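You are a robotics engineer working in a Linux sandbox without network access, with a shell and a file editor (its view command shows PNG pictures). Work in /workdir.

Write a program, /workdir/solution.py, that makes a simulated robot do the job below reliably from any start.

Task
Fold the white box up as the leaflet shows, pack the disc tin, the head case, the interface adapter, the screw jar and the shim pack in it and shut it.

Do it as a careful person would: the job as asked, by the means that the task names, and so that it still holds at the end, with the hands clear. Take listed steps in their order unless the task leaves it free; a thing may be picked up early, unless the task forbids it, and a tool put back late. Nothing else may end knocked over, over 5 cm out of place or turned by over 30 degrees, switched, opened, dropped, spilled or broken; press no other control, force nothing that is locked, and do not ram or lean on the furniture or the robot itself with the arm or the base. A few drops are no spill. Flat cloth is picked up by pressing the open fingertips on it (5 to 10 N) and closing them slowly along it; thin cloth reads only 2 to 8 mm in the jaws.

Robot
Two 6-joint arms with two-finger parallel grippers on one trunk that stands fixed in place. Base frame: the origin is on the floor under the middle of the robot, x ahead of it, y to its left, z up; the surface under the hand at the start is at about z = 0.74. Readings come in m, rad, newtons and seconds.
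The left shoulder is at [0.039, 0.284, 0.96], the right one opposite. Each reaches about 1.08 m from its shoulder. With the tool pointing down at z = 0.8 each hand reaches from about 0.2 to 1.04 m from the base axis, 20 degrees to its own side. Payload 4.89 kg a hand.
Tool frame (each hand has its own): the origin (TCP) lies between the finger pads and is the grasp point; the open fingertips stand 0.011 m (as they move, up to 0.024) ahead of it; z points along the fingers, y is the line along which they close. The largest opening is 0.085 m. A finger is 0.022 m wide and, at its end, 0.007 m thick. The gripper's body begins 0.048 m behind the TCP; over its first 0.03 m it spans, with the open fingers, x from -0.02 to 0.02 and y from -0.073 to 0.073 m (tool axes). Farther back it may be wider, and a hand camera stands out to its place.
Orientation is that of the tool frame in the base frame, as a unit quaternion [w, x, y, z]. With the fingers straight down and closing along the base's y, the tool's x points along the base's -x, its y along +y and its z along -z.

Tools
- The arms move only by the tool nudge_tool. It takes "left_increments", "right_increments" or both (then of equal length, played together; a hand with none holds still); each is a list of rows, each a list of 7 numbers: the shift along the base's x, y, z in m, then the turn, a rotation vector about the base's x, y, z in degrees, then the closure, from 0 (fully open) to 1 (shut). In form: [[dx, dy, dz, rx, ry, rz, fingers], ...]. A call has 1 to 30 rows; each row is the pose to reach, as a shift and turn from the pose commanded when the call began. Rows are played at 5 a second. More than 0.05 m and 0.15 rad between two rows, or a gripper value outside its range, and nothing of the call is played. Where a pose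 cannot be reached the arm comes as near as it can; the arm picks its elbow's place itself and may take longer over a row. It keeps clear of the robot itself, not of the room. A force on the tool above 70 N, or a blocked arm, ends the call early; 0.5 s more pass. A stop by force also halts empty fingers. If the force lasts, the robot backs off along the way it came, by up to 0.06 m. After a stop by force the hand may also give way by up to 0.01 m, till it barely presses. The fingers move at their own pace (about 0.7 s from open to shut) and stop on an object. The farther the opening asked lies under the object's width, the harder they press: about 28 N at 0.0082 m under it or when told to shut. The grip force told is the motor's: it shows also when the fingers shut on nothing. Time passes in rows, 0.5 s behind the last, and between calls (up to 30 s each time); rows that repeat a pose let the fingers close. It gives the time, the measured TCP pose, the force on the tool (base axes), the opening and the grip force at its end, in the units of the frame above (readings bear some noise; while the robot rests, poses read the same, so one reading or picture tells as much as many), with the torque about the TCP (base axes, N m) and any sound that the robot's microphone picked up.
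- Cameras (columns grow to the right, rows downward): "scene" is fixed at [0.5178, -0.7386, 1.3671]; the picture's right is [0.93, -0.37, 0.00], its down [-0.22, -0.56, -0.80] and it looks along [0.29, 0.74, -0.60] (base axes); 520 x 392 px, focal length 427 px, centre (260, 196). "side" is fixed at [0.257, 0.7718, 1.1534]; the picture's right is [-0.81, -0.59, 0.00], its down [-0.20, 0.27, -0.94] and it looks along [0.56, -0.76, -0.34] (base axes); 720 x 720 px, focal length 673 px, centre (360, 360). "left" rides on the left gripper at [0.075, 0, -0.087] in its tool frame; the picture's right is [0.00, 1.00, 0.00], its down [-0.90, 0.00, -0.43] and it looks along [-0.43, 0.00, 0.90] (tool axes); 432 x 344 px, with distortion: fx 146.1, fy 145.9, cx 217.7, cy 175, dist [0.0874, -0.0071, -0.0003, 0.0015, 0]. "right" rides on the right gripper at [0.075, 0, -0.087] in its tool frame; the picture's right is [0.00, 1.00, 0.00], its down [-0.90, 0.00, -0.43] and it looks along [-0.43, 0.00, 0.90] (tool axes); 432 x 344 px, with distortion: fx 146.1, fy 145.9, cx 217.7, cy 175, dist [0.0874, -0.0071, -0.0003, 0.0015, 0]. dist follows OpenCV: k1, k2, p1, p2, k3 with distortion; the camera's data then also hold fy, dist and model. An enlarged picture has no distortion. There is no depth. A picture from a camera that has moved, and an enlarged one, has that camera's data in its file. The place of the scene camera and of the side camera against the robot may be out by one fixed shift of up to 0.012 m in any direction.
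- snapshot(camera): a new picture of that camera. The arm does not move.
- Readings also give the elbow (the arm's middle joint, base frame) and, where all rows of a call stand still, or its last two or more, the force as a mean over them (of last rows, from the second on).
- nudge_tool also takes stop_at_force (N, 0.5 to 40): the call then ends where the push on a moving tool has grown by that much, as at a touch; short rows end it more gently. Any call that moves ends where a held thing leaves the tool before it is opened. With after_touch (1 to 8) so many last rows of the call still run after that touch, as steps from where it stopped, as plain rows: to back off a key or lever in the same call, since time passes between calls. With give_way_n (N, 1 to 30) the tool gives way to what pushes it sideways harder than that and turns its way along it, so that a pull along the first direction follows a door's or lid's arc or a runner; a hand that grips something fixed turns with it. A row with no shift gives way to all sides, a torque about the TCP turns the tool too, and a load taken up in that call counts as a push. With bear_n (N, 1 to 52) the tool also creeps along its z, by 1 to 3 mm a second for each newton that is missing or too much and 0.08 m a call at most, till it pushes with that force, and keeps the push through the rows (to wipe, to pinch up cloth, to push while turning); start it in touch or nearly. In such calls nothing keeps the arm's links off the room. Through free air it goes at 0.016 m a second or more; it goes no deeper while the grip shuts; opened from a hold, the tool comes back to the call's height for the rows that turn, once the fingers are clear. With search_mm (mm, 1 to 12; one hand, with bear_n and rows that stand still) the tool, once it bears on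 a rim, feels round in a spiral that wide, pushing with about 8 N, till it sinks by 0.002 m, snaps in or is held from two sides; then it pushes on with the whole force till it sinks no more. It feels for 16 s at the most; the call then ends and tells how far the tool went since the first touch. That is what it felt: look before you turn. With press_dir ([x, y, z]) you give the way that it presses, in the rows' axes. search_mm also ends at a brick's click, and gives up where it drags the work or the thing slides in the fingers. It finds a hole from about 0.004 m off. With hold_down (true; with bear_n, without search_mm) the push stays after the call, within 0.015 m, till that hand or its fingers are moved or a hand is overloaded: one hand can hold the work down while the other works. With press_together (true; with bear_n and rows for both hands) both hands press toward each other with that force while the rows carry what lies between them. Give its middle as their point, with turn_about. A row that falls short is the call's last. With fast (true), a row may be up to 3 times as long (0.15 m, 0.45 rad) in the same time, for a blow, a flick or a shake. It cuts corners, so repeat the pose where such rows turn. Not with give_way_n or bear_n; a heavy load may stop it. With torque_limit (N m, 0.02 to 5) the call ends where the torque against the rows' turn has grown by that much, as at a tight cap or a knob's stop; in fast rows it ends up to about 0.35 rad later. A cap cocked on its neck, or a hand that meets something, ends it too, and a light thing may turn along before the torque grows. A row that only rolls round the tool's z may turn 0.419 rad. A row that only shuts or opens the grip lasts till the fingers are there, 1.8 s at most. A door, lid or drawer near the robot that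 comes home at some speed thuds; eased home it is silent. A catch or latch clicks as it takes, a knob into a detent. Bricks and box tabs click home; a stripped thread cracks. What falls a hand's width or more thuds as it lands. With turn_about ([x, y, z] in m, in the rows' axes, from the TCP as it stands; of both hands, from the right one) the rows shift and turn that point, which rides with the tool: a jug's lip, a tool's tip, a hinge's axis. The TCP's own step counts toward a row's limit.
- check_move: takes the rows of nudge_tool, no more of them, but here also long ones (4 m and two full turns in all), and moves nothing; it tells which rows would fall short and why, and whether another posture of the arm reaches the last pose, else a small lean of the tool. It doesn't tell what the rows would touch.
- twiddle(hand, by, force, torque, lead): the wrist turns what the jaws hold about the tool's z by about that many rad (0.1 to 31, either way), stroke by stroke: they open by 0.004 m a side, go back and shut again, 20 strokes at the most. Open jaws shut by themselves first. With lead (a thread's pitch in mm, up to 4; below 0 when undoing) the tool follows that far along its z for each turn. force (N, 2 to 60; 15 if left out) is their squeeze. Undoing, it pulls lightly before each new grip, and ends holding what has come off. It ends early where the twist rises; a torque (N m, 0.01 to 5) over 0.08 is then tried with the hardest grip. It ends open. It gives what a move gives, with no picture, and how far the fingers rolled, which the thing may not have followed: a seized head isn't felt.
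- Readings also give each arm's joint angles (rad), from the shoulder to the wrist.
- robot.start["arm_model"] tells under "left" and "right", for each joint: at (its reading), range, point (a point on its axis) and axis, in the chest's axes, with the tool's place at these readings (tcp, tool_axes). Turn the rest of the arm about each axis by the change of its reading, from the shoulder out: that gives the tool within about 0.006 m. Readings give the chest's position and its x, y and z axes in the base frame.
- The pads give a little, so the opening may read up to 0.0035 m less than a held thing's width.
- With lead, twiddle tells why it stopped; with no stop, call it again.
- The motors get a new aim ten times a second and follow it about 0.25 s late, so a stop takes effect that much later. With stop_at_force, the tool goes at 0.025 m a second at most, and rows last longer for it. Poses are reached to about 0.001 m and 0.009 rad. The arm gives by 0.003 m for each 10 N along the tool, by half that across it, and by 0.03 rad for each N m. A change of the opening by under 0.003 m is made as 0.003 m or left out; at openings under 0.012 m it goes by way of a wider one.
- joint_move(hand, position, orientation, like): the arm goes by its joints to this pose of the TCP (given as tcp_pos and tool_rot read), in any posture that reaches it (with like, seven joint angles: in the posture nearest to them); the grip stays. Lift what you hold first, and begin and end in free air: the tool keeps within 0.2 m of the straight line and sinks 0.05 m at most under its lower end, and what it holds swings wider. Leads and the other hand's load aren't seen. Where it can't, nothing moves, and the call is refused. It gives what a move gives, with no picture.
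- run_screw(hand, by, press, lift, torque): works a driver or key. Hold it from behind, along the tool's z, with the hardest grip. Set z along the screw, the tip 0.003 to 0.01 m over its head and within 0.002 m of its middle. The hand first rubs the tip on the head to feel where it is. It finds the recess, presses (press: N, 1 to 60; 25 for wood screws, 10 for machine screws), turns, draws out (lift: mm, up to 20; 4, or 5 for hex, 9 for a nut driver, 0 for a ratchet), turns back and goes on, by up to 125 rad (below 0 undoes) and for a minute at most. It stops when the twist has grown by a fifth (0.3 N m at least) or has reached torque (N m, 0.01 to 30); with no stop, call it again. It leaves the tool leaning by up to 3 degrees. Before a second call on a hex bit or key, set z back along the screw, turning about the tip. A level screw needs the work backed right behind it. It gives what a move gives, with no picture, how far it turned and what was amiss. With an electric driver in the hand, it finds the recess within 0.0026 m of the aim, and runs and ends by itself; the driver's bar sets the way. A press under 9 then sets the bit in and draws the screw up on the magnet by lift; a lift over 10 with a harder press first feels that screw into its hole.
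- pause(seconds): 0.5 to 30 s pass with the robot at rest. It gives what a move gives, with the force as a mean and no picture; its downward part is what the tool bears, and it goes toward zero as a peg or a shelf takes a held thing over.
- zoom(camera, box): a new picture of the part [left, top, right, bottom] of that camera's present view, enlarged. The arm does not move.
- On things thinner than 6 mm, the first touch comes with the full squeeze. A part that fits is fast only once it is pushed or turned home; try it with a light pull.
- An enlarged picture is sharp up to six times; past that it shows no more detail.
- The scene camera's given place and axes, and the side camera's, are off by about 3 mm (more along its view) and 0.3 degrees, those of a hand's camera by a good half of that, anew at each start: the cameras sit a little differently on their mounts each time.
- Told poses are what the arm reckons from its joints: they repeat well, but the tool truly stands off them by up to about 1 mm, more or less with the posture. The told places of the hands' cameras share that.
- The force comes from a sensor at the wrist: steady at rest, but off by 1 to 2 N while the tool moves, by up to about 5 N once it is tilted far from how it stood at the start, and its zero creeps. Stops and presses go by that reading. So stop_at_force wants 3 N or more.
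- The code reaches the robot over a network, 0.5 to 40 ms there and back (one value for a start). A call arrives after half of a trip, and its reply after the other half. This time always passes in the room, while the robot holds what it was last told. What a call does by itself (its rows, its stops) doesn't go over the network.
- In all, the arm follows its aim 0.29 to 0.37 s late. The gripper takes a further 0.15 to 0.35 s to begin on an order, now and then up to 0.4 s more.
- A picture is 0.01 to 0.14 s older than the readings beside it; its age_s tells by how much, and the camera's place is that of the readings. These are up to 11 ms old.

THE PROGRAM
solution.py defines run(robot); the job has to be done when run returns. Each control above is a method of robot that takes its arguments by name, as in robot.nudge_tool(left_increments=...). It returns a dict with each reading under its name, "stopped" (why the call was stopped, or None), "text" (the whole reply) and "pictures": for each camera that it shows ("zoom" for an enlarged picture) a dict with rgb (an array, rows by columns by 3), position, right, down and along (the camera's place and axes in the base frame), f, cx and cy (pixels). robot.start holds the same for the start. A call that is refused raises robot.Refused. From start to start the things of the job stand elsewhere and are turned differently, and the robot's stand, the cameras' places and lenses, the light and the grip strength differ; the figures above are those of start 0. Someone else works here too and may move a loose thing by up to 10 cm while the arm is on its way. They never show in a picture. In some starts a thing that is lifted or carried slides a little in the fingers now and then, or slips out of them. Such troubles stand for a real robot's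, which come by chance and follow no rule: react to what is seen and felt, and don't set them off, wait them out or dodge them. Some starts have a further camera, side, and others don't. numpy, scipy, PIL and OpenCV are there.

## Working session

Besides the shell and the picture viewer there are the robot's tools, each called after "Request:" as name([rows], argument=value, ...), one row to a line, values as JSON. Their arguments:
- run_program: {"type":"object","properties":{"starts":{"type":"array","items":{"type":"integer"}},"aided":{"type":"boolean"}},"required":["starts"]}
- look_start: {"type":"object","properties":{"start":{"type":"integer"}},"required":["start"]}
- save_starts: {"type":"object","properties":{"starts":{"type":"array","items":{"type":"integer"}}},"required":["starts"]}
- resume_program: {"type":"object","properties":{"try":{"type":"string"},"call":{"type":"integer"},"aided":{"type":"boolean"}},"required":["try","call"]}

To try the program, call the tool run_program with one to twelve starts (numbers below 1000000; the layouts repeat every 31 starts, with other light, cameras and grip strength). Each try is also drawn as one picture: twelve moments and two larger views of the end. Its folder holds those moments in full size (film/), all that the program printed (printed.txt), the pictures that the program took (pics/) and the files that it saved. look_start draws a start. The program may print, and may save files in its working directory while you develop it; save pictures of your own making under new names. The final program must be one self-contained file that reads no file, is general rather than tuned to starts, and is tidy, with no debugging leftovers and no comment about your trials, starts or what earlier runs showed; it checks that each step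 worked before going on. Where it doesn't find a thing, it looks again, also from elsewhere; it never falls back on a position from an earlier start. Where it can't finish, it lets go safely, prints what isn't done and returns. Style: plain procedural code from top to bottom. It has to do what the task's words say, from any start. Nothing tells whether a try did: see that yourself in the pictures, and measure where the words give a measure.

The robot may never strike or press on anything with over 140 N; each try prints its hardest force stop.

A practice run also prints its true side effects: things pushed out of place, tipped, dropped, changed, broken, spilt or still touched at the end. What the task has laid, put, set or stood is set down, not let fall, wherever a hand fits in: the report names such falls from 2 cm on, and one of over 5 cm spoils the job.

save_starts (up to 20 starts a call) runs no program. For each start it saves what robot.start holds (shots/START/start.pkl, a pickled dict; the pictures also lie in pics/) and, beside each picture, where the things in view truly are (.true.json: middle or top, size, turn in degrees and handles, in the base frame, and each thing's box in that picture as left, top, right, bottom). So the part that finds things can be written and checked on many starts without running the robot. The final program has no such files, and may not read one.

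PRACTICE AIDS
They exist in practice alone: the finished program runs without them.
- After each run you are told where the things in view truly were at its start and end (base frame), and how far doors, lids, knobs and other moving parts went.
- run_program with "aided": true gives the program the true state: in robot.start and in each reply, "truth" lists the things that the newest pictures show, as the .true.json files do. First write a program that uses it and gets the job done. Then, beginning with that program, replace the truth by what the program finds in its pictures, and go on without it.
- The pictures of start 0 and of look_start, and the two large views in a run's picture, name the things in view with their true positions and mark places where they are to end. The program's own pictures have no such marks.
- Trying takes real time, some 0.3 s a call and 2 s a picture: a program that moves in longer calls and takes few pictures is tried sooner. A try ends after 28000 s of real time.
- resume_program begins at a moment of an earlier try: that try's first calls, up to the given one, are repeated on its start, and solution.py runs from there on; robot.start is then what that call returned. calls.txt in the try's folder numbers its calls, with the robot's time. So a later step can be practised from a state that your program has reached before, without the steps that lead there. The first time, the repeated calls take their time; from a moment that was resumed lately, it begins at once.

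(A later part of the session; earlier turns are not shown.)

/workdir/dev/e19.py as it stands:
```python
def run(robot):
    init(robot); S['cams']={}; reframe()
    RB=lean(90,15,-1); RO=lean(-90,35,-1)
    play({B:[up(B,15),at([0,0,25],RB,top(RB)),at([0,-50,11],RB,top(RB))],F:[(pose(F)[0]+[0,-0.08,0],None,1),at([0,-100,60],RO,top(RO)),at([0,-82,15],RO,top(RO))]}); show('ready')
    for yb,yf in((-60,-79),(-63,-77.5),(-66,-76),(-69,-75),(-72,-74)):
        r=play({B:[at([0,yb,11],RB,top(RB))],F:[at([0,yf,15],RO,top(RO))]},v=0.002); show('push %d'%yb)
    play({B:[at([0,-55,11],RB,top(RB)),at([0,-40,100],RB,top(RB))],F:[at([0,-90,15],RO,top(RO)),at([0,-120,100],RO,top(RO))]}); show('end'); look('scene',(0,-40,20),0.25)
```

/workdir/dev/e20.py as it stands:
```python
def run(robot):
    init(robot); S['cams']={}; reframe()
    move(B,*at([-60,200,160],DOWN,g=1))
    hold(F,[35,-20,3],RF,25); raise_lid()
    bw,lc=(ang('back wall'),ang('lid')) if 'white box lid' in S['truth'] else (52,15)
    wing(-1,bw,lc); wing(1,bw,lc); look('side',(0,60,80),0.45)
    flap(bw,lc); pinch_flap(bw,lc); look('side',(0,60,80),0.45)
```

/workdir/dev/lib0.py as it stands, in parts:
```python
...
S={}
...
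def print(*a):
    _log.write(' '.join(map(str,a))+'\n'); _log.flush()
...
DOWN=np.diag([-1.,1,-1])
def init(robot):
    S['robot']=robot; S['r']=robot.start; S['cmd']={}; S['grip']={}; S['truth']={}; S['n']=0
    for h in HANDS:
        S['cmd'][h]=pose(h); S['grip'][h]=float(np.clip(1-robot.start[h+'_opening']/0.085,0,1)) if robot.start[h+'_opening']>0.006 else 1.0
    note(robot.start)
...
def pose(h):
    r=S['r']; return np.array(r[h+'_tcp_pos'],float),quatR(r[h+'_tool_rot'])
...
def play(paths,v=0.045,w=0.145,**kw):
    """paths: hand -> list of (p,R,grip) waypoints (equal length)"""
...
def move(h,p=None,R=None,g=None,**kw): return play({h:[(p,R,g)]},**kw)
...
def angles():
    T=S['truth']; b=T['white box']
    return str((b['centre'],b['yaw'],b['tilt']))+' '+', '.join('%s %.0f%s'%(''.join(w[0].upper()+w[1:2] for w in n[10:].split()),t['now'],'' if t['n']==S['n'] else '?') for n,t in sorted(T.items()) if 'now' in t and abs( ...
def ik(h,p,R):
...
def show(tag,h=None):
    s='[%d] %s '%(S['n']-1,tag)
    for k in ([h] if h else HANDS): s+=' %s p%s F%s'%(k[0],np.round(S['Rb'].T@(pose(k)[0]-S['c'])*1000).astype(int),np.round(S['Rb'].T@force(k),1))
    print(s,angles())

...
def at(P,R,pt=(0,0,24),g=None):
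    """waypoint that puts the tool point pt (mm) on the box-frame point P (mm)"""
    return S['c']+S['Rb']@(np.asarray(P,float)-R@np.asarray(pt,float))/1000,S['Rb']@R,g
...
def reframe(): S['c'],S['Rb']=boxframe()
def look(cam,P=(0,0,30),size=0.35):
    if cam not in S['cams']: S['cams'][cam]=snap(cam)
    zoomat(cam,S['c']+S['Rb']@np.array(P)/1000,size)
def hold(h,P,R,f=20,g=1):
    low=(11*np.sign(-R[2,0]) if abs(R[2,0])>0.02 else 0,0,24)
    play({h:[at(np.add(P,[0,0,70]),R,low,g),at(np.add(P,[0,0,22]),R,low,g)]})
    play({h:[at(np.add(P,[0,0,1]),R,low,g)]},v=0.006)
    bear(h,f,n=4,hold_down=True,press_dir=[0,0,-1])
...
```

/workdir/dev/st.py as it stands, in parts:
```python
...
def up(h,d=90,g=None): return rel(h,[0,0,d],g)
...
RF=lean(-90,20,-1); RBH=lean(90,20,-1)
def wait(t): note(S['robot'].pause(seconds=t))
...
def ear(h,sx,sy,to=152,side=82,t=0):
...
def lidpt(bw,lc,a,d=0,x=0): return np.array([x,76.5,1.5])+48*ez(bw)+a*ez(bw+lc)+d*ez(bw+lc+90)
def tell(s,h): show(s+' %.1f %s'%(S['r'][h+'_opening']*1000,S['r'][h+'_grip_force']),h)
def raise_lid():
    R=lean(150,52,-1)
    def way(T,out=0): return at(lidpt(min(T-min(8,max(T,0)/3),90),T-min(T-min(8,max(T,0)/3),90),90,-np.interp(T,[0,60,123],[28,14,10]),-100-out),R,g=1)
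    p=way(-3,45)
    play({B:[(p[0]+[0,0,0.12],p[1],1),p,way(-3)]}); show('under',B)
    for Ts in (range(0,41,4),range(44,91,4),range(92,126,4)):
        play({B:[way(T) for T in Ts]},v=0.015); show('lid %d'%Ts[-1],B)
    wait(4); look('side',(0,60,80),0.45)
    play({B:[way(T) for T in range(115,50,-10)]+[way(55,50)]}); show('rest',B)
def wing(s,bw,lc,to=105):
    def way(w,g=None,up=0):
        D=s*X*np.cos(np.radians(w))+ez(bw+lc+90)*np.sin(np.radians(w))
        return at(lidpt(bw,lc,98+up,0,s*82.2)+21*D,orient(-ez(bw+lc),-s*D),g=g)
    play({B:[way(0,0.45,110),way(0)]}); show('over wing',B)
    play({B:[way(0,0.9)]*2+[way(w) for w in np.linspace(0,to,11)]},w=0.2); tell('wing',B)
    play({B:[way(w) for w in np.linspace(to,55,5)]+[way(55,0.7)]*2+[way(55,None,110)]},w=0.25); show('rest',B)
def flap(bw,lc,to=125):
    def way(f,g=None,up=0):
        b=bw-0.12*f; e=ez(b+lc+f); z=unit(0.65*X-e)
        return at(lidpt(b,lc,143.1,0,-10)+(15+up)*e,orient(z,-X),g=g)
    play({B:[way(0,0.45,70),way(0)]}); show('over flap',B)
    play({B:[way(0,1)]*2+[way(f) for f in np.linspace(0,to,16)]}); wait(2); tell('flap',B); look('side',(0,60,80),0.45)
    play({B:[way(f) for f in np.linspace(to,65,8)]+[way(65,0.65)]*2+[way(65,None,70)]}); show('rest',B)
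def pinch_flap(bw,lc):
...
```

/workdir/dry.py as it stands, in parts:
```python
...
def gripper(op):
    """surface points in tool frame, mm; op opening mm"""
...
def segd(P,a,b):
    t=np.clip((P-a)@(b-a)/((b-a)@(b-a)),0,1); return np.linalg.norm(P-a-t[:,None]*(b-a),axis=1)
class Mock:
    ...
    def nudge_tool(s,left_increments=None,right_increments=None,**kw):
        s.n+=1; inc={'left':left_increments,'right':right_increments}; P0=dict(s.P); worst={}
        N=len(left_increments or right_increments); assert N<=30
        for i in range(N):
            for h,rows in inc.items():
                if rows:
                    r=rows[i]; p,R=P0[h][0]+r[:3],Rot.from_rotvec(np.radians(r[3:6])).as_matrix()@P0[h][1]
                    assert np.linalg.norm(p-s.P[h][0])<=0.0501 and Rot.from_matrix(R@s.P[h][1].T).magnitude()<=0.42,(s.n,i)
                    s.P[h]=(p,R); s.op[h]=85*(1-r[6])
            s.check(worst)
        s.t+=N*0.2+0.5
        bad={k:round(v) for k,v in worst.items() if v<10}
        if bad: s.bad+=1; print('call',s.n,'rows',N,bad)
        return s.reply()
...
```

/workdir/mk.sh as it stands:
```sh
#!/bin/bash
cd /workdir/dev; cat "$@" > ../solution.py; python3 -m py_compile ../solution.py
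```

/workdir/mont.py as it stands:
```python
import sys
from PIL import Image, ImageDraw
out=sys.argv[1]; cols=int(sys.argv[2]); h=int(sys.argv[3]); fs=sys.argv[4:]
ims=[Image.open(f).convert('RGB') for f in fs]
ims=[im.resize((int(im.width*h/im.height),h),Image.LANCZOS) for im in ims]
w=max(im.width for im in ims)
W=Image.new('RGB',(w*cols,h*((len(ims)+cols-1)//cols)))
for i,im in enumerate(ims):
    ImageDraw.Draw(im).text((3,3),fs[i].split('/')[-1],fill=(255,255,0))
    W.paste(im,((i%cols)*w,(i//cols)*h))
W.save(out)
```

```bash
cd /workdir && cat > boxm.py <<'E'
"""box panels as point clouds (mm, box frame) for clearance checks"""
import numpy as np
def ez(a): a=np.radians(a); return np.array([0,np.cos(a),np.sin(a)])
X=np.array([1.,0,0]); Z=np.array([0,0,1.])
def grid(o,u,v,nu,nv,keep=None,st=3):
    U,V=np.meshgrid(np.arange(nu[0],nu[1]+.1,st),np.arange(nv[0],nv[1]+.1,st)); U,V=U.ravel(),V.ravel()
    if keep: m=keep(U,V); U,V=U[m],V[m]
    return o+U[:,None]*u+V[:,None]*v
def panels(bw,lc,w,f):
    H0=np.array([0,76.5,1.5]); H1=H0+48*ez(bw); e=ez(bw+lc); n=ez(bw+lc+90); H2=H1+143.1*e; P={}
    P['back']=grid(H0,X,ez(bw),(-88,88),(0,48)); P['lid']=grid(H1,X,e,(-82,82),(0,143))
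    P['flap']=grid(H2,X,ez(bw+lc+f),(-77,77),(0,41.4),lambda U,V:abs(U)<=77-0.29*V)
    for s in(-1,1):
        P['wing%d'%s]=grid(H1+s*82.2*X,e,s*X*np.cos(np.radians(w))+n*np.sin(np.radians(w)),(4,140),(0,36),lambda A,D:D<=np.interp(A,[4,20,50,120,132,140],[3,21,36,36,26,5]))
        P['side%d'%s]=grid(s*86.5*X,ez(0),Z,(-75,75),(0,49.7))
    P['front']=np.r_[grid(-76.7*ez(0),X,Z,(-88,88),(0,51)),grid(-70*ez(0),X,Z,(-84,84),(0,51))]
    return P
E
cat > /tmp/t.py <<'E'
import sys; sys.path.insert(0,'/workdir')
import numpy as np, dry, boxm
from boxm import ez,X
from scipy.spatial import cKDTree
def unit(v): return v/np.linalg.norm(v)
def orient(z,x):
    z=unit(z); x=unit(x-z*(z@x)); return np.stack([x,np.cross(z,x),z],1)
c=np.array([0.639,0.0,0.74])
for ob,x0,r0 in((0,-30,15),(60,40,18),(70,40,22),(70,10,22),(90,-45,26),(-35,10,15)):
  for T0,T1 in((67,52),(67,85)):
    out=[]
    for f in(0,40,80,100,120):
        T=T0+(T1-T0)*f/120; lc=15; bw=T-lc
        e=ez(T+f); z=np.sin(np.radians(ob))*X-np.cos(np.radians(ob))*e; R=orient(z,-X-0.5*e if ob>=0 else -X)
        tip=np.array([x0,76.5,1.5])+48*ez(bw)+143.1*ez(T)+r0*e; p=tip-24*z
        G=p+dry.gripper(4)@R.T; P=boxm.panels(bw,lc,52,f)
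        d=min(cKDTree(P[k]).query(G)[0].min() for k in P if k!='flap')
        q,st,_=dry.arm('left',c+p/1000,R)
        out.append('f%d d%.0f q4 %.0f q5 %.0f q6 %.0f'%(f,d,np.degrees(q[3])%360,np.degrees(q[4]),np.degrees(q[5])))
    print(ob,x0,T1,' | '.join(out))
E
python3 /tmp/t.py
```

```text
0 -30 52 f0 d17 q4 121 q5 67 q6 2 | f40 d17 q4 112 q5 102 q6 17 | f80 d15 q4 90 q5 130 q6 37 | f100 d13 q4 71 q5 141 q6 54 | f120 d9 q4 42 q5 147 q6 77
0 -30 85 f0 d17 q4 121 q5 67 q6 2 | f40 d17 q4 102 q5 111 q6 25 | f80 d15 q4 49 q5 139 q6 63 | f100 d13 q4 5 q5 143 q6 93 | f120 d9 q4 327 q5 137 q6 120
60 40 52 f0 d6 q4 220 q5 87 q6 25 | f40 d2 q4 212 q5 112 q6 -1 | f80 d2 q4 217 q5 135 q6 -30 | f100 d1 q4 227 q5 144 q6 -50 | f120 d1 q4 242 q5 148 q6 -77
60 40 85 f0 d6 q4 220 q5 87 q6 25 | f40 d2 q4 206 q5 123 q6 -6 | f80 d2 q4 217 q5 152 q6 -52 | f100 d1 q4 240 q5 157 q6 -94 | f120 d1 q4 262 q5 151 q6 -135
70 40 52 f0 d1 q4 235 q5 94 q6 25 | f40 d1 q4 229 q5 112 q6 -5 | f80 d4 q4 235 q5 128 q6 -38 | f100 d3 q4 242 q5 133 q6 -58 | f120 d1 q4 251 q5 136 q6 -80
70 40 85 f0 d1 q4 235 q5 94 q6 25 | f40 d1 q4 224 q5 121 q6 -13 | f80 d4 q4 233 q5 141 q6 -61 | f100 d3 q4 245 q5 145 q6 -93 | f120 d1 q4 257 q5 142 q6 -124
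70 10 52 f0 d14 q4 238 q5 94 q6 26 | f40 d13 q4 232 q5 113 q6 -4 | f80 d12 q4 237 q5 129 q6 -37 | f100 d4 q4 244 q5 135 q6 -57 | f120 d1 q4 254 q5 137 q6 -80
70 10 85 f0 d14 q4 238 q5 94 q6 26 | f40 d13 q4 226 q5 123 q6 -12 | f80 d12 q4 235 q5 143 q6 -61 | f100 d4 q4 247 q5 146 q6 -93 | f120 d1 q4 260 q5 144 q6 -125
90 -45 52 f0 d17 q4 269 q5 111 q6 23 | f40 d7 q4 269 q5 111 q6 -12 | f80 d0 q4 271 q5 111 q6 -47 | f100 d1 q4 273 q5 111 q6 -65 | f120 d1 q4 274 q5 110 q6 -82
90 -45 85 f0 d17 q4 269 q5 111 q6 23 | f40 d7 q4 264 q5 117 q6 -23 | f80 d0 q4 261 q5 121 q6 -69 | f100 d1 q4 261 q5 123 q6 -92 | f120 d1 q4 261 q5 124 q6 -115
-35 10 52 f0 d11 q4 67 q5 70 q6 -12 | f40 d10 q4 61 q5 93 q6 17 | f80 d9 q4 40 q5 112 q6 46 | f100 d7 q4 15 q5 119 q6 63 | f120 d3 q4 4 q5 122 q6 81
-35 10 85 f0 d11 q4 67 q5 70 q6 -12 | f40 d10 q4 50 q5 98 q6 27 | f80 d9 q4 10 q5 116 q6 69 | f100 d7 q4 354 q5 117 q6 92 | f120 d3 q4 340 q5 114 q6 114
```

```bash
cd /workdir && python3 - <<'E'
s=open('dev/st.py').read()
s=s.replace("b=bw-0.12*f; e=ez(b+lc+f); z=unit(0.65*X-e)\n        return at(lidpt(b,lc,143.1,0,-10)+(15+up)*e,orient(z,-X),g=g)","b=bw-0.12*f; e=ez(b+lc+f)\n        return at(lidpt(b,lc,143.1,0,-40)+(15+up)*e,orient(-e,-X),g=g)").replace("def flap(bw,lc,to=125)","def flap(bw,lc,to=120)")
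open('dev/st.py','w').write(s)
E
sed -i 's/hold(F,\[35,-20,3\],RF,25)/hold(F,[20,-15,3],lean(-50,28,-1),25)/' dev/e20.py; ./mk.sh lib0.py st.py e20.py && python3 dry.py 0.639 -0.012 1
```

```text
call 21 rows 18 {'arm-hand': 8, 'arms': -81}
call 24 rows 12 {'arm-hand': 8, 'arms': -81}
calls 34 time 73
```

```bash
cd /workdir && cat > /tmp/t.py <<'E'
import sys; sys.path.insert(0,'/workdir')
import numpy as np, dry, boxm
from boxm import ez,X
from scipy.spatial import cKDTree
UP=np.array([0,0,1.])
def unit(v): return v/np.linalg.norm(v)
def orient(z,x):
    z=unit(z); x=unit(x-z*(z@x)); return np.stack([x,np.cross(z,x),z],1)
def lean(az,tilt,cam=1):
    u=np.array([np.cos(np.radians(az)),np.sin(np.radians(az)),0]); a=np.radians(tilt)
    return orient(-u*np.sin(a)-UP*np.cos(a),cam*(-u*np.cos(a)+UP*np.sin(a)))
c=np.array([0.639,0.0,0.74])
def clear(A,B):
    (pa,Ra),(pb,Rb)=A,B
    ca=dry.arm('left',pa,Ra)[2]; cb=dry.arm('right',pb,Rb)[2]; ga=pa+dry.gripper(4)@Ra.T/1000; gb=pb+dry.gripper(0)@Rb.T/1000
    d=[cKDTree(ga).query(gb[::5])[0].min()]
    for C,g in((ca,gb),(cb,ga)): d+=[dry.segd(g[::7],a,b).min()-r for a,b,r in C]
    d+=[dry.segd(np.linspace(e,f,8),a,b).min()-r-r2 for a,b,r in ca for e,f,r2 in cb]
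    return 1000*min(d)
res=[]
for ob,x0 in((0,-40),(0,40),(-30,10),(-20,30)):
 for T1 in(52,35):
  poses=[]
  for f in(80,100,120):
    T=67+(T1-67)*f/120; lc=15; bw=T-lc
    e=ez(T+f); z=np.sin(np.radians(ob))*X-np.cos(np.radians(ob))*e; R=orient(z,-X)
    tip=np.array([x0,76.5,1.5])+48*ez(bw)+143.1*ez(T)+15*e; poses.append((c+(tip-24*z)/1000,R))
  best=[]
  for az,tilt,P in((-90,20,(0,-15)),(-90,40,(0,15)),(-90,50,(0,40)),(-130,45,(10,20)),(-130,55,(30,40)),(-160,55,(30,0)),(-180,55,(30,0)),(-50,50,(-20,30))):
    R=lean(az,tilt,-1); p=c+(np.array([*P,8])-24*R[:,2])/1000
    best.append('%d/%d:%.0f'%(az,tilt,min(clear(A,(p,R)) for A in poses)))
  print(ob,x0,T1,best)
E
python3 /tmp/t.py
```

```text
0 -40 52 ['-90/20:-43', '-90/40:-43', '-90/50:-34', '-130/45:-31', '-130/55:-16', '-160/55:-5', '-180/55:-9', '-50/50:-14']
0 -40 35 ['-90/20:-29', '-90/40:15', '-90/50:33', '-130/45:15', '-130/55:28', '-160/55:29', '-180/55:16', '-50/50:13']
0 40 52 ['-90/20:-47', '-90/40:-43', '-90/50:-32', '-130/45:19', '-130/55:21', '-160/55:39', '-180/55:19', '-50/50:-55']
0 40 35 ['-90/20:-29', '-90/40:15', '-90/50:33', '-130/45:47', '-130/55:54', '-160/55:71', '-180/55:53', '-50/50:0']
-30 10 52 ['-90/20:16', '-90/40:28', '-90/50:30', '-130/45:31', '-130/55:33', '-160/55:42', '-180/55:33', '-50/50:-13']
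-30 10 35 ['-90/20:61', '-90/40:75', '-90/50:75', '-130/45:67', '-130/55:66', '-160/55:76', '-180/55:62', '-50/50:42']
-20 30 52 ['-90/20:16', '-90/40:32', '-90/50:34', '-130/45:29', '-130/55:31', '-160/55:38', '-180/55:32', '-50/50:-50']
-20 30 35 ['-90/20:59', '-90/40:74', '-90/50:72', '-130/45:66', '-130/55:66', '-160/55:75', '-180/55:60', '-50/50:17']
```

```bash
cd /workdir && python3 - <<'E'
s=open('dev/st.py').read()
s=s.replace("b=bw-0.12*f; e=ez(b+lc+f)\n        return at(lidpt(b,lc,143.1,0,-40)+(15+up)*e,orient(-e,-X),g=g)","b=bw-0.2*f; e=ez(b+lc+f); z=unit(-e-0.36*X)\n        return at(lidpt(b,lc,143.1,0,25)+15*e-up*z,orient(z,-X),g=g)")
open('dev/st.py','w').write(s)
E
sed -i 's/hold(F,\[20,-15,3\],lean(-50,28,-1),25)/hold(F,[0,-15,3],RF,25)/' dev/e20.py; ./mk.sh lib0.py st.py e20.py && python3 dry.py 0.639 -0.012 1; tail -3 runs/027_start1/calls.txt
```

```text
calls 34 time 72
89 206.4 s nudge_tool
90 206.4 s snapshot
91 206.4 s zoom
```

Request:
resume_program(try="027_start1", call=89, aided=true)

```text
start 1: the program crashed; ended at 235 s after 14 calls; force stops 1, the hardest at 70 N; side effects: kit box is still touched; picture: runs/028_start1/film.png
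truly, at the start (base frame, m): white box middle [0.762, -0.059, 0.741], turned -4.0 degrees; disc tin middle [0.851, 0.344, 0.748], turned -104.0 degrees; white box inside top [0.762, -0.057, 0.743], turned -4.0 degrees; head case middle [0.949, 0.269, 0.749], turned 97.0 degrees; interface adapter middle [0.648, -0.348, 0.748], turned -95.0 degrees; screw jar middle [0.916, -0.324, 0.75], turned 75.0 degrees; shim pack middle [0.614, -0.242, 0.748], turned 46.0 degrees; white box inner wall middle [0.752, -0.214, 0.741], turned to 0.0 degrees (shut 90.0, open 0.0); white box wall top middle [0.754, -0.187, 0.741], turned to -0.0 degrees (shut 90.0, open 0.0); white box front wall middle [0.755, -0.16, 0.741], turned to -0.0 degrees (shut 90.0, open 0.0); white box left front ear middle [0.645, -0.154, 0.741], turned to -0.0 degrees (shut 90.0, open 0.0); white box right front ear middle [0.866, -0.169, 0.741], turned to -0.0 degrees (shut 90.0, open 0.0); white box left lid wing middle [0.676, 0.146, 0.741], turned to 0.0 degrees (shut 90.0, open 0.0); white box left back ear middle [0.659, 0.048, 0.741], turned to 0.0 degrees (shut 90.0, open 0.0); white box left side middle [0.652, -0.052, 0.741], turned to 0.0 degrees (shut 90.0, open 0.0); white box lid middle [0.775, 0.137, 0.741], turned to 0.0 degrees (shut 90.0, open 0.0)
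truly, at the end (base frame, m): white box middle [0.641, -0.013, 0.741], turned 0.0 degrees; disc tin middle [0.851, 0.344, 0.748], turned -104.0 degrees; white box inside top [0.641, -0.011, 0.743], turned 0.0 degrees; head case middle [0.949, 0.269, 0.749], turned 97.0 degrees; interface adapter middle [0.648, -0.348, 0.748], turned -95.0 degrees; screw jar middle [0.916, -0.324, 0.75], turned 75.0 degrees; shim pack middle [0.614, -0.242, 0.748], turned 46.0 degrees; white box inner wall middle [0.64, -0.083, 0.767], turned to 97.6 degrees (shut 90.0, open 0.0); white box front wall middle [0.64, -0.09, 0.766], turned to 89.5 degrees (shut 90.0, open 0.0); white box wall top middle [0.64, -0.086, 0.79], turned to 81.4 degrees (shut 90.0, open 0.0); white box right side middle [0.728, -0.013, 0.766], turned to 88.7 degrees (shut 90.0, open 0.0); white box left side middle [0.554, -0.012, 0.766], turned to 88.8 degrees (shut 90.0, open 0.0); white box left back ear middle [0.58, 0.068, 0.766], turned to 74.8 degrees (shut 90.0, open 0.0); white box right back ear middle [0.702, 0.068, 0.766], turned to 73.8 degrees (shut 90.0, open 0.0); white box back wall middle [0.641, 0.088, 0.741], turned to 0.0 degrees (shut 90.0, open 0.0); white box left lid wing middle [0.542, 0.172, 0.786], turned to 1.4 degrees (shut 90.0, open 0.0)
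truly, parts that move: white box inner wall turns from 90 (shut) to 0 (open) degrees: 0 at the start, 0 to 99.4 on the way, 97.6 at the end; white box wall top turns from 90 (shut) to 0 (open) degrees: -0 at the start, -0 to 81.4 on the way, 81.4 at the end; white box front wall turns from 90 (shut) to 0 (open) degrees: -0 at the start, -0 to 90.1 on the way, 89.5 at the end; white box left front ear turns from 90 (shut) to 0 (open) degrees: -0 at the start, -0 to 89.7 on the way, 89.6 at the end; white box right front ear turns from 90 (shut) to 0 (open) degrees: -0 at the start, -0 to -0 on the way, -0 at the end; white box left lid wing turns from 90 (shut) to 0 (open) degrees: 0 at the start, -0.4 to 5.1 on the way, 1.4 at the end; white box left back ear turns from 90 (shut) to 0 (open) degrees: 0 at the start, 0 to 74.8 on the way, 74.8 at the end; white box left side turns from 90 (shut) to 0 (open) degrees: 0 at the start, 0 to 89 on the way, 88.8 at the end
Traceback (most recent call last):
  File "solution.py", line 286, in run
    wing(-1,bw,lc); wing(1,bw,lc); look('side',(0,60,80),0.45)
    ~~~~^^^^^^^^^^
  File "solution.py", line 259, in wing
    play({B:[way(0,0.9)]*2+[way(w) for w in np.linspace(0,to,11)]},w=0.2); tell('wing',B)
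    ~~~~^^^^^^^^^^^^^^^^^^^^^^^^^^^^^^^^^^^^^^^^^^^^^^^^^^^^^^^^^^^^^^^^^
  File "solution.py", line 58, in play
    r=note(S['robot'].nudge_tool(**args,**kw))
           ~~~~~~~~~~~~~~~~~~~~~^^^^^^^^^^^^^
Refused: row 5 steps farther than a row can; nothing moved
```

```bash
cd /workdir && cat runs/028_start1/log.txt | sed 's/FrWa [0-9?]*, //; s/InWa [0-9?]*, //; s/L*[eRi]*FrEa [0-9?]*, //g; s/[LR][ei]Si [0-9?]*, //g'; python3 mont.py m.png 2 480 runs/028_start1/pics/*zoom.png
```

```text
[5] under  l p[-117  223  -19] F[-5.4  0.1  0.8] ([0.64, -0.013, 0.741], 0.0, 0) LeBaEa 75, RiBaEa 73, WaTo 81
[6] lid 40  l p[-116  207   85] F[-1.1 -1.2 -1.1] ([0.641, -0.013, 0.741], 0.0, 0) LeBaEa 75, LeLiWi 5, RiBaEa 74, WaTo 81
[7] lid 88  l p[-116  110  154] F[-0.1 -0.4  0. ] ([0.641, -0.013, 0.741], 0.0, 0) LeBaEa 75, LeLiWi 2, RiBaEa 74, WaTo 81
[8] lid 124  l p[-117   44  145] F[-1.  -2.3  0.6] ([0.641, -0.013, 0.741], 0.0, 0) LeBaEa 75, LeLiWi 2?, RiBaEa 74, WaTo 81
[12] rest  l p[-166  183  116] F[-0.2 -2.   0.2] ([0.641, -0.013, 0.741], 0.0, 0) LeBaEa 75, RiBaEa 74, WaTo 81
  # 13 ['stopped in row 15 (left hand): the force on the tool passed its limit at 70 N (the readings are from after the stop); the commanded pose is now the measured one']
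[13] over wing  l p[-103  328    2] F[ 0.6 -4.9  5.5] ([0.641, -0.013, 0.741], 0.0, 0) LeBaEa 75, RiBaEa 74, WaTo 81
```

View /workdir/m.png

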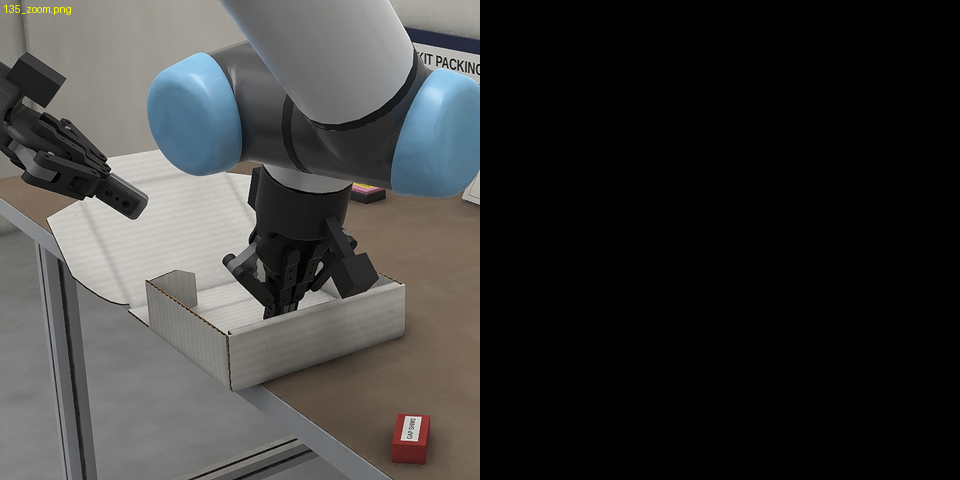

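```bash
cd /workdir
cat > dev/e20.py <<'E'
def run(robot):
    init(robot); S['cams']={}; reframe()
    move(B,*at([-60,200,160],DOWN,g=1))
    hold(F,[0,-15,3],RF,25)
    ear(B,-1,1,168,89,5); ear(B,1,1,168,89,5)
    raise_lid()
    bw,lc=52,15
    wing(-1,bw,lc); wing(1,bw,lc); look('side',(0,60,80),0.45)
    flap(bw,lc); pinch_flap(bw,lc); look('side',(0,60,80),0.45)
E
sed -i 's/,w=0.2); tell/); tell/; s/way(55,None,110)\]},w=0.25)/way(55,None,110)]})/' dev/st.py
python3 - <<'E'
s=open('/workdir/dev/lib0.py').read()
s=s.replace("if 'now' in t and abs(t['now'])>1.9)","if 'now' in t and abs(t['now'])>1.9 and not any(k in n for k in S.get('hide',())))")
open('/workdir/dev/lib0.py','w').write(s)
s=open('/workdir/dry.py').read()
s=s.replace("Rot.from_matrix(R@s.P[h][1].T).magnitude()<=0.42","Rot.from_matrix(R@s.P[h][1].T).magnitude()<=(0.419 if np.linalg.norm(p-s.P[h][0])<1e-6 and R[:,2]@s.P[h][1][:,2]>0.99999 else 0.15)")
open('/workdir/dry.py','w').write(s)
E
sed -i "s/init(robot); S\['cams'\]={}; reframe()/init(robot); S['cams']={}; S['hide']=('front','inner','top','side'); reframe()/" dev/e20.py
./mk.sh lib0.py st.py e20.py && python3 dry.py 0.639 -0.012 1
```

```text
call 6 rows 20 {'hands': 1}
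call 8 rows 9 {'hands': 4}
call 10 rows 20 {'hands': 1}
call 12 rows 9 {'hands': 4}
calls 42 time 106
```

```bash
cd /workdir && sed -i 's/hold(F,\[0,-15,3\],RF,25)/hold(F,[0,-21,3],RF,25)/' dev/e20.py; ./mk.sh lib0.py st.py e20.py && python3 dry.py 0.639 -0.012 1
```

```text
call 6 rows 20 {'hands': 2}
call 8 rows 9 {'hands': 8}
call 10 rows 20 {'hands': 2}
call 12 rows 9 {'hands': 9}
calls 42 time 106
```

Request:
resume_program(try="027_start1", call=89, aided=true)

```text
start 1: the program ran to its end; ended at 323 s after 42 calls; force stops 0; side effects: kit box is still touched; picture: runs/029_start1/film.png
truly, at the start (base frame, m): white box middle [0.762, -0.059, 0.741], turned -4.0 degrees; disc tin middle [0.851, 0.344, 0.748], turned -104.0 degrees; white box inside top [0.762, -0.057, 0.743], turned -4.0 degrees; head case middle [0.949, 0.269, 0.749], turned 97.0 degrees; interface adapter middle [0.648, -0.348, 0.748], turned -95.0 degrees; screw jar middle [0.916, -0.324, 0.75], turned 75.0 degrees; shim pack middle [0.614, -0.242, 0.748], turned 46.0 degrees; white box inner wall middle [0.752, -0.214, 0.741], turned to 0.0 degrees (shut 90.0, open 0.0); white box wall top middle [0.754, -0.187, 0.741], turned to -0.0 degrees (shut 90.0, open 0.0); white box front wall middle [0.755, -0.16, 0.741], turned to -0.0 degrees (shut 90.0, open 0.0); white box left front ear middle [0.645, -0.154, 0.741], turned to -0.0 degrees (shut 90.0, open 0.0); white box right front ear middle [0.866, -0.169, 0.741], turned to -0.0 degrees (shut 90.0, open 0.0); white box left lid wing middle [0.676, 0.146, 0.741], turned to 0.0 degrees (shut 90.0, open 0.0); white box left back ear middle [0.659, 0.048, 0.741], turned to 0.0 degrees (shut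 90.0, open 0.0); white box left side middle [0.652, -0.052, 0.741], turned to 0.0 degrees (shut 90.0, open 0.0); white box lid middle [0.775, 0.137, 0.741], turned to 0.0 degrees (shut 90.0, open 0.0)
truly, at the end (base frame, m): white box middle [0.641, -0.012, 0.741], turned 0.0 degrees; disc tin middle [0.851, 0.344, 0.748], turned -104.0 degrees; white box inside top [0.641, -0.011, 0.743], turned 0.0 degrees; head case middle [0.949, 0.269, 0.749], turned 97.0 degrees; interface adapter middle [0.648, -0.348, 0.748], turned -95.0 degrees; screw jar middle [0.916, -0.324, 0.75], turned 75.0 degrees; shim pack middle [0.614, -0.242, 0.748], turned 46.0 degrees; white box inner wall middle [0.641, -0.082, 0.767], turned to 97.3 degrees (shut 90.0, open 0.0); white box front wall middle [0.641, -0.089, 0.766], turned to 89.5 degrees (shut 90.0, open 0.0); white box wall top middle [0.641, -0.086, 0.79], turned to 81.7 degrees (shut 90.0, open 0.0); white box lid flap middle [0.643, 0.234, 0.865], turned to 0.1 degrees (shut 90.0, open 0.0); white box right front ear middle [0.699, -0.086, 0.766], turned to 89.6 degrees (shut 90.0, open 0.0); white box left front ear middle [0.583, -0.085, 0.766], turned to 89.6 degrees (shut 90.0, open 0.0); white box right side middle [0.728, -0.013, 0.766], turned to 88.8 degrees (shut 90.0, open 0.0); white box left side middle [0.554, -0.012, 0.766], turned to 88.8 degrees (shut 90.0, open 0.0); white box right back ear middle [0.702, 0.058, 0.766], turned to 96.3 degrees (shut 90.0, open 0.0)
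truly, parts that move: white box inner wall turns from 90 (shut) to 0 (open) degrees: 0 at the start, 0 to 97.7 on the way, 97.3 at the end; white box wall top turns from 90 (shut) to 0 (open) degrees: -0 at the start, -0 to 81.7 on the way, 81.7 at the end; white box front wall turns from 90 (shut) to 0 (open) degrees: -0 at the start, -0 to 89.5 on the way, 89.5 at the end; white box left front ear turns from 90 (shut) to 0 (open) degrees: -0 at the start, -0 to 89.6 on the way, 89.6 at the end; white box right front ear turns from 90 (shut) to 0 (open) degrees: -0 at the start, -0 to 89.6 on the way, 89.6 at the end; white box left lid wing turns from 90 (shut) to 0 (open) degrees: 0 at the start, 0 to 3.7 on the way, 1.2 at the end; white box left back ear turns from 90 (shut) to 0 (open) degrees: 0 at the start, 0 to 165.3 on the way, 96.6 at the end; white box left side turns from 90 (shut) to 0 (open) degrees: 0 at the start, 0 to 88.8 on the way, 88.8 at the end
```

```bash
cd /workdir && cat runs/029_start1/log.txt; python3 mont.py m.png 3 420 runs/029_start1/pics/*zoom.png
```

```text
[7] ear  l p[-63  38  36] F[0.7 0.2 0.2] ([0.639, -0.012, 0.741], 1.0, 0) LeBaEa 165, RiBaEa 73?
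[8] rest  l p[-68 114 104] F[-0.4  0.1  0. ] ([0.639, -0.012, 0.741], 1.0, 0) LeBaEa 97, RiBaEa 73
[11] ear  l p[63 37 36] F[-0.3  0.7  0.5] ([0.639, -0.012, 0.741], 1.0, 0) LeBaEa 97?, RiBaEa 165
[12] rest  l p[ 69 114 105] F[-0.  -0.4  0.7] ([0.639, -0.012, 0.741], 1.0, 0) LeBaEa 97, RiBaEa 96
[13] under  l p[-119  223  -19] F[-7.   0.9  1. ] ([0.64, -0.013, 0.741], 0.0, 0) LeBaEa 97?, RiBaEa 96
[14] lid 40  l p[-115  207   85] F[-0.4 -1.6 -0.5] ([0.641, -0.012, 0.741], 0.0, 0) LeBaEa 97?, LeLiWi 3, RiBaEa 96
[15] lid 88  l p[-116  110  153] F[-0.  -1.   0.8] ([0.641, -0.012, 0.741], 0.0, 0) BaWa 80, LeBaEa 97?, LeLiWi 2, RiBaEa 96?
[16] lid 124  l p[-116   44  144] F[0.  0.3 1. ] ([0.641, -0.012, 0.741], 0.0, 0) BaWa 91, LeBaEa 97?, LeLiWi 4, RiBaEa 96?
[20] rest  l p[-166  182  117] F[-0.4 -2.1  0.4] ([0.641, -0.012, 0.741], 0.0, 0) BaWa 91?, LeBaEa 97?, RiBaEa 96
[21] over wing  l p[-103  154  151] F[-0.6 -0.2  1.4] ([0.641, -0.012, 0.741], 0.0, 0) BaWa 91?, LeBaEa 97?, RiBaEa 96
[22] wing 8.1 0.1  l p[-76 135 159] F[-0.6 -0.4  0.5] ([0.641, -0.012, 0.741], 0.0, 0) BaWa 91?, LeBaEa 97?, RiBaEa 96
[23] rest  l p[-94 181 260] F[-0.3 -0.4 -0.1] ([0.641, -0.012, 0.741], 0.0, 0) BaWa 91?, LeBaEa 97, RiBaEa 96
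[24] over wing  l p[103 154 151] F[-0.3 -0.7  1.1] ([0.641, -0.012, 0.741], 0.0, 0) BaWa 91?, LeBaEa 97?, RiBaEa 96
[25] wing 8.5 0.0  l p[ 77 135 159] F[-0.3 -0.5  0.6] ([0.641, -0.012, 0.741], 0.0, 0) BaWa 91?, LeBaEa 97?, RiBaEa 96
[26] rest  l p[ 94 181 260] F[-0.4 -0.8  0.9] ([0.641, -0.012, 0.741], 0.0, 0) BaWa 91?, LeBaEa 97, RiBaEa 96
[28] over flap  l p[ 32 176 206] F[ 0.4 -0.4  1.5] ([0.641, -0.012, 0.741], 0.0, 0) BaWa 91?, LeBaEa 97, RiBaEa 96
[30] flap 0.0 15.5  l p[ 33 187 132] F[ 3.9 -4.4  5. ] ([0.641, -0.012, 0.741], 0.0, 0) BaWa 91?, LeBaEa 97?, Li 14, RiBaEa 96?
[32] rest  l p[ 57 148 239] F[ 1.6 -1.3  2. ] ([0.641, -0.012, 0.741], 0.0, 0) BaWa 91?, LeBaEa 97, Li 14?, RiBaEa 96
[33] behind  l p[  0 230 172] F[-0.2 -2.3  2.9] ([0.641, -0.012, 0.741], 0.0, 0) BaWa 91?, LeBaEa 97?, Li 14?, RiBaEa 96
[34] nested  l p[  0  96 194] F[-0.8 -2.6  2.1] ([0.641, -0.012, 0.741], 0.0, 0) BaWa 91?, LeBaEa 97, Li 14?, RiBaEa 96
[36] close 100 38.9 0.0  l p[  0  91 191] F[-1.2 -0.7  1.3] ([0.641, -0.012, 0.741], 0.0, 0) BaWa 91?, LeBaEa 97, Li 14?, RiBaEa 96
[37] close 140 21.5 0.0  l p[  0  89 187] F[-0.4  0.   0.4] ([0.641, -0.012, 0.741], 0.0, 0) BaWa 91?, LeBaEa 97, Li 14?, RiBaEa 96
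[38] close 178 4.8 0.1  l p[  0  89 186] F[-0.2 -0.1  0.1] ([0.641, -0.012, 0.741], 0.0, 0) BaWa 91?, LeBaEa 97, Li 14?, RiBaEa 96
[40] pinched 0.0 19.9  l p[  0  90 186] F[0.  0.1 0.5] ([0.641, -0.012, 0.741], 0.0, 0) BaWa 91?, LeBaEa 97, Li 14?, RiBaEa 96
[41] rest  l p[ -1 229 202] F[-1.  -2.8  2.8] ([0.641, -0.012, 0.741], 0.0, 0) BaWa 91?, LeBaEa 97?, Li 14?, RiBaEa 96
```

View /workdir/m.png

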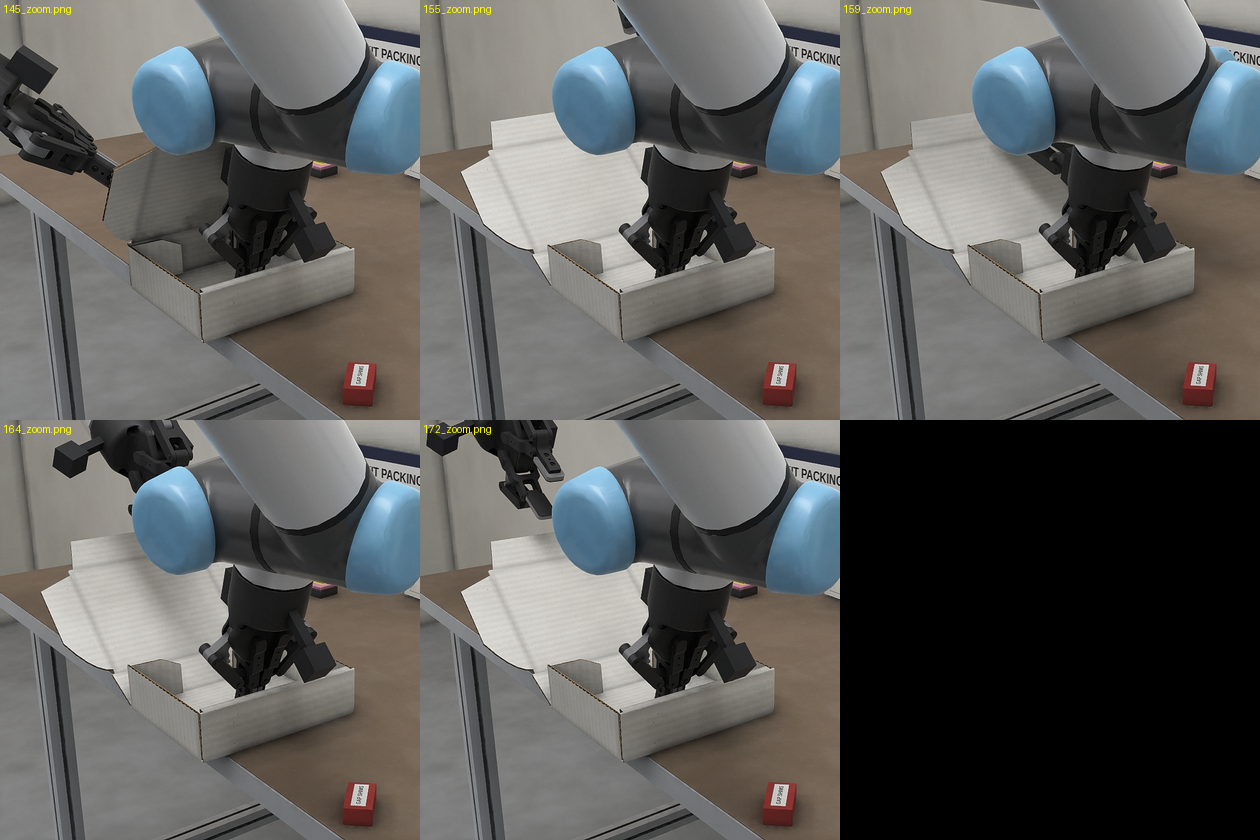

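```bash
cd /workdir && python3 - <<'E'
s=open('dev/st.py').read()
a=s.index('def raise_lid'); b=s.index('def wing(')
s=s[:a]+'''def raise_lid():
    RH=lean(-90,36,-1); hold(F,[0,14,3],RH,25)
    def way(T,out=0):
        bw=min(T-np.clip(T/3,0,8),90); R=lean(np.interp(T,[55,100],[150,90]),np.interp(T,[55,100,170],[52,58,25]),-1)
        return at(lidpt(bw,T-bw,np.interp(T,[90,120],[90,125]),-np.interp(T,[0,60,100],[28,16,10]),np.interp(T,[85,115],[-100,0])-out),R,g=1)
    p=way(-3,45)
    play({B:[(p[0]+[0,0,0.12],p[1],1),p,way(0,6)]}); show('under',B)
    play({B:[way(T) for T in range(4,129,4)]},v=0.02); show('lid up',B); peek()
    play({F:[(pose(F)[0]-0.16*pose(F)[1][:,2],None,None)]}); show('F off',B)
    play({B:[way(T) for T in range(132,177,4)]},v=0.02); wait(6); show('lid down',B); peek()
    p=way(100)
    play({B:[way(T) for T in range(172,99,-8)]+[(p[0]+S['Rb']@[0,0.12,-0.02],None,None)]},v=0.02); show('rest',B); peek(); wait(10); peek()
def peek():
    look('side',(0,110,110),0.3); show('   peek',B)
'''+s[b:]
open('dev/st.py','w').write(s)
E
cat > dev/e21.py <<'E'
def run(robot):
    init(robot); S['cams']={}; S['hide']=('front','inner','top','side','ear'); reframe()
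    play({F:[up(F,60)]})
    raise_lid()
    import json; print(json.dumps(S['r'].get('truth'))[:1500])
E
./mk.sh lib0.py st.py e21.py && python3 dry.py 0.639 -0.012 1
```

```text
calls 17 time 42
```

Request:
resume_program(try="029_start1", call=101, aided=true)

```text
start 1: the program ran to its end; ended at 285 s after 17 calls; force stops 0; side effects: kit box flap is still touched; picture: runs/030_start1/film.png
truly, at the start (base frame, m): white box middle [0.762, -0.059, 0.741], turned -4.0 degrees; disc tin middle [0.851, 0.344, 0.748], turned -104.0 degrees; white box inside top [0.762, -0.057, 0.743], turned -4.0 degrees; head case middle [0.949, 0.269, 0.749], turned 97.0 degrees; interface adapter middle [0.648, -0.348, 0.748], turned -95.0 degrees; screw jar middle [0.916, -0.324, 0.75], turned 75.0 degrees; shim pack middle [0.614, -0.242, 0.748], turned 46.0 degrees; white box inner wall middle [0.752, -0.214, 0.741], turned to 0.0 degrees (shut 90.0, open 0.0); white box wall top middle [0.754, -0.187, 0.741], turned to -0.0 degrees (shut 90.0, open 0.0); white box front wall middle [0.755, -0.16, 0.741], turned to -0.0 degrees (shut 90.0, open 0.0); white box left front ear middle [0.645, -0.154, 0.741], turned to -0.0 degrees (shut 90.0, open 0.0); white box right front ear middle [0.866, -0.169, 0.741], turned to -0.0 degrees (shut 90.0, open 0.0); white box left lid wing middle [0.676, 0.146, 0.741], turned to 0.0 degrees (shut 90.0, open 0.0); white box left back ear middle [0.659, 0.048, 0.741], turned to 0.0 degrees (shut 90.0, open 0.0); white box left side middle [0.652, -0.052, 0.741], turned to 0.0 degrees (shut 90.0, open 0.0); white box lid middle [0.775, 0.137, 0.741], turned to 0.0 degrees (shut 90.0, open 0.0)
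truly, at the end (base frame, m): white box middle [0.643, -0.015, 0.742], turned -1.0 degrees; disc tin middle [0.851, 0.344, 0.748], turned -104.0 degrees; white box inside top [0.643, -0.013, 0.743], turned -1.0 degrees; head case middle [0.949, 0.269, 0.749], turned 97.0 degrees; interface adapter middle [0.648, -0.348, 0.748], turned -95.0 degrees; screw jar middle [0.916, -0.324, 0.75], turned 75.0 degrees; shim pack middle [0.614, -0.242, 0.748], turned 46.0 degrees; white box lid flap middle [0.642, -0.085, 0.85], turned to -27.5 degrees (shut 90.0, open 0.0); white box wall top middle [0.642, -0.089, 0.79], turned to 81.6 degrees (shut 90.0, open 0.0); white box lid middle [0.643, -0.004, 0.813], turned to 73.4 degrees (shut 90.0, open 0.0); white box inner wall middle [0.642, -0.085, 0.767], turned to 97.5 degrees (shut 90.0, open 0.0); white box front wall middle [0.642, -0.092, 0.766], turned to 89.5 degrees (shut 90.0, open 0.0); white box left front ear middle [0.584, -0.087, 0.766], turned to 89.6 degrees (shut 90.0, open 0.0); white box right front ear middle [0.7, -0.09, 0.766], turned to 89.6 degrees (shut 90.0, open 0.0); white box left lid wing middle [0.543, -0.005, 0.814], turned to -1.3 degrees (shut 90.0, open 0.0); white box right lid wing middle [0.744, -0.009, 0.814], turned to -1.3 degrees (shut 90.0, open 0.0)
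truly, parts that move: white box inner wall turns from 90 (shut) to 0 (open) degrees: 0 at the start, 0 to 97.7 on the way, 97.5 at the end; white box wall top turns from 90 (shut) to 0 (open) degrees: -0 at the start, -0 to 81.6 on the way, 81.6 at the end; white box front wall turns from 90 (shut) to 0 (open) degrees: -0 at the start, -0 to 89.5 on the way, 89.5 at the end; white box left front ear turns from 90 (shut) to 0 (open) degrees: -0 at the start, -0 to 89.6 on the way, 89.6 at the end; white box right front ear turns from 90 (shut) to 0 (open) degrees: -0 at the start, -0 to 89.6 on the way, 89.6 at the end; white box left lid wing turns from 90 (shut) to 0 (open) degrees: 0 at the start, -4.1 to 1.4 on the way, -1.3 at the end; white box left back ear turns from 90 (shut) to 0 (open) degrees: 0 at the start, 0 to 165.3 on the way, 96.7 at the end; white box left side turns from 90 (shut) to 0 (open) degrees: 0 at the start, 0 to 88.8 on the way, 88.7 at the end
```

```bash
cd /workdir && cat runs/030_start1/log.txt; python3 mont.py m.png 4 330 runs/030_start1/pics/*zoom.png
```

```text
[5] under  l p[-123  224  -12] F[-1.7 -2.5  0.1] ([0.64, -0.012, 0.741], 1.0, 0) 
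[7] lid up  l p[  0  25 171] F[-0.6 -0.3  2.1] ([0.641, -0.012, 0.741], 0.0, 0) BaWa 91, Li 34
[9]    peek  l p[  0  25 171] F[-0.6 -0.3  2.1] ([0.641, -0.012, 0.741], 0.0, 0) BaWa 91, Li 34
[10] F off  l p[  1  24 171] F[-0.9 -0.6  2.7] ([0.641, -0.012, 0.742], 0.0, 0) BaWa 91?, Li 34
[12] lid down  l p[  0 -37  91] F[-0.7  0.   4.2] ([0.643, -0.015, 0.741], -1.0, 0) BaWa 91?, LeLiWi -4, Li 82, LiFl -33
[13]    peek  l p[  0 -37  91] F[-0.7  0.   4.2] ([0.643, -0.015, 0.741], -1.0, 0) BaWa 91?, LeLiWi -4, Li 82, LiFl -33
[14] rest  l p[-51 209 143] F[-0.8 -2.8  2.8] ([0.643, -0.015, 0.741], -1.0, 0) BaWa 91?, Li 73, LiFl -28
[15]    peek  l p[-51 209 143] F[-0.8 -2.8  2.8] ([0.643, -0.015, 0.741], -1.0, 0) BaWa 91?, Li 73, LiFl -28
[17]    peek  l p[-51 209 143] F[-1.  -2.6  2.6] ([0.643, -0.015, 0.742], -1.0, 0) BaWa 91?, Li 73, LiFl -28
[{"name": "white box", "centre": [0.643, -0.015, 0.742], "size": [0.173, 0.153, 0.003], "yaw": -1.0, "tilt": 0, "foot_top_z": [0.74, 0.743], "n": 17}, {"name": "disc tin", "centre": [0.851, 0.344, 0.748], "size": [0.053, 0.053, 0.017], "yaw": -104.0, "tilt": 0, "foot_top_z": [0.74, 0.757], "n": 17}, {"name": "white box inside", "top": [0.643, -0.013, 0.743], "size": [0.146, 0.116], "yaw": -1.0, "n": 17}, {"name": "head case", "centre": [0.949, 0.269, 0.749], "size": [0.048, 0.036, 0.018], "yaw": 97.0, "tilt": 0, "foot_top_z": [0.74, 0.758], "n": 17}, {"name": "interface adapter", "centre": [0.648, -0.348, 0.748], "size": [0.051, 0.032, 0.016], "yaw": -95.0, "tilt": 0, "foot_top_z": [0.74, 0.756], "n": 17}, {"name": "screw jar", "centre": [0.916, -0.324, 0.75], "size": [0.032, 0.032, 0.021], "yaw": 75.0, "tilt": 0, "foot_top_z": [0.74, 0.761], "n": 17}, {"name": "shim pack", "centre": [0.614, -0.242, 0.748], "size": [0.042, 0.024, 0.016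], "yaw": 46.0, "tilt": 0, "foot_top_z": [0.74, 0.756], "n": 17}, {"name": "white box lid flap", "centre": [0.642, -0.085, 0.85], "handles": [[0.642, -0.094, 0.859]], "moves": "turns", "axis": [1.0, -0.02, 0.0], "pivot": [0.642, -0.072, 0.836], "now": -27.5, "shut_open": [90.0, 0.0], "n": 17}, {"name": "white box wall top", "centre": [0.642, -0.089, 0.79], "moves": "turns", "axis": [-1.0, 0.02, 0.0], "pivot": [0.642, -0.092, 0.789], "now": 81.6, "shut_open": [90.0, 0.0], "n": 17}, {"name": "white box lid", "centre": [0.643, -0.004, 0.813], "move
```

View /workdir/m.png

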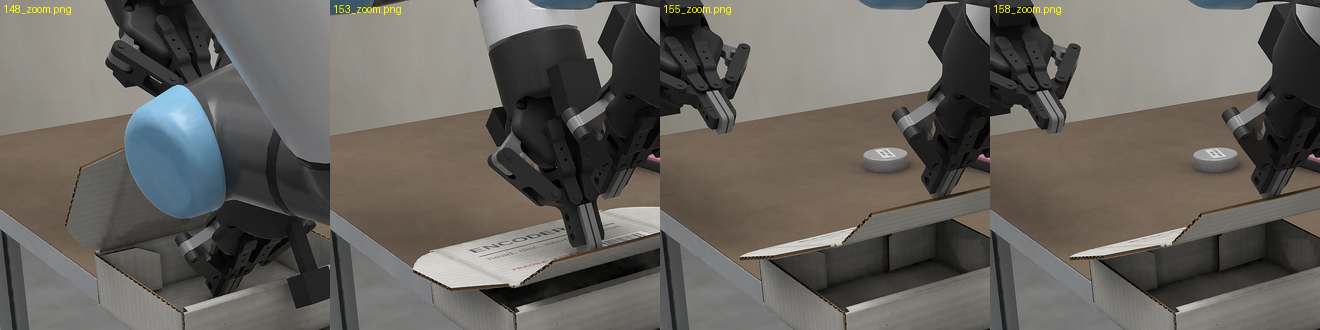

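```bash
cd /workdir && python3 - <<'E'
s=open('dev/st.py').read()
s=s.replace("play({F:[(pose(F)[0]-0.16*pose(F)[1][:,2],None,None)]})","play({F:[(pose(F)[0]-0.1*pose(F)[1][:,2],None,None),at([0,-190,130],RH)]})")
open('dev/st.py','w').write(s)
E
sed -i '/import json/d' dev/e21.py; ./mk.sh lib0.py st.py e21.py && python3 dry.py 0.639 -0.012 1
```

```text
calls 17 time 42
```

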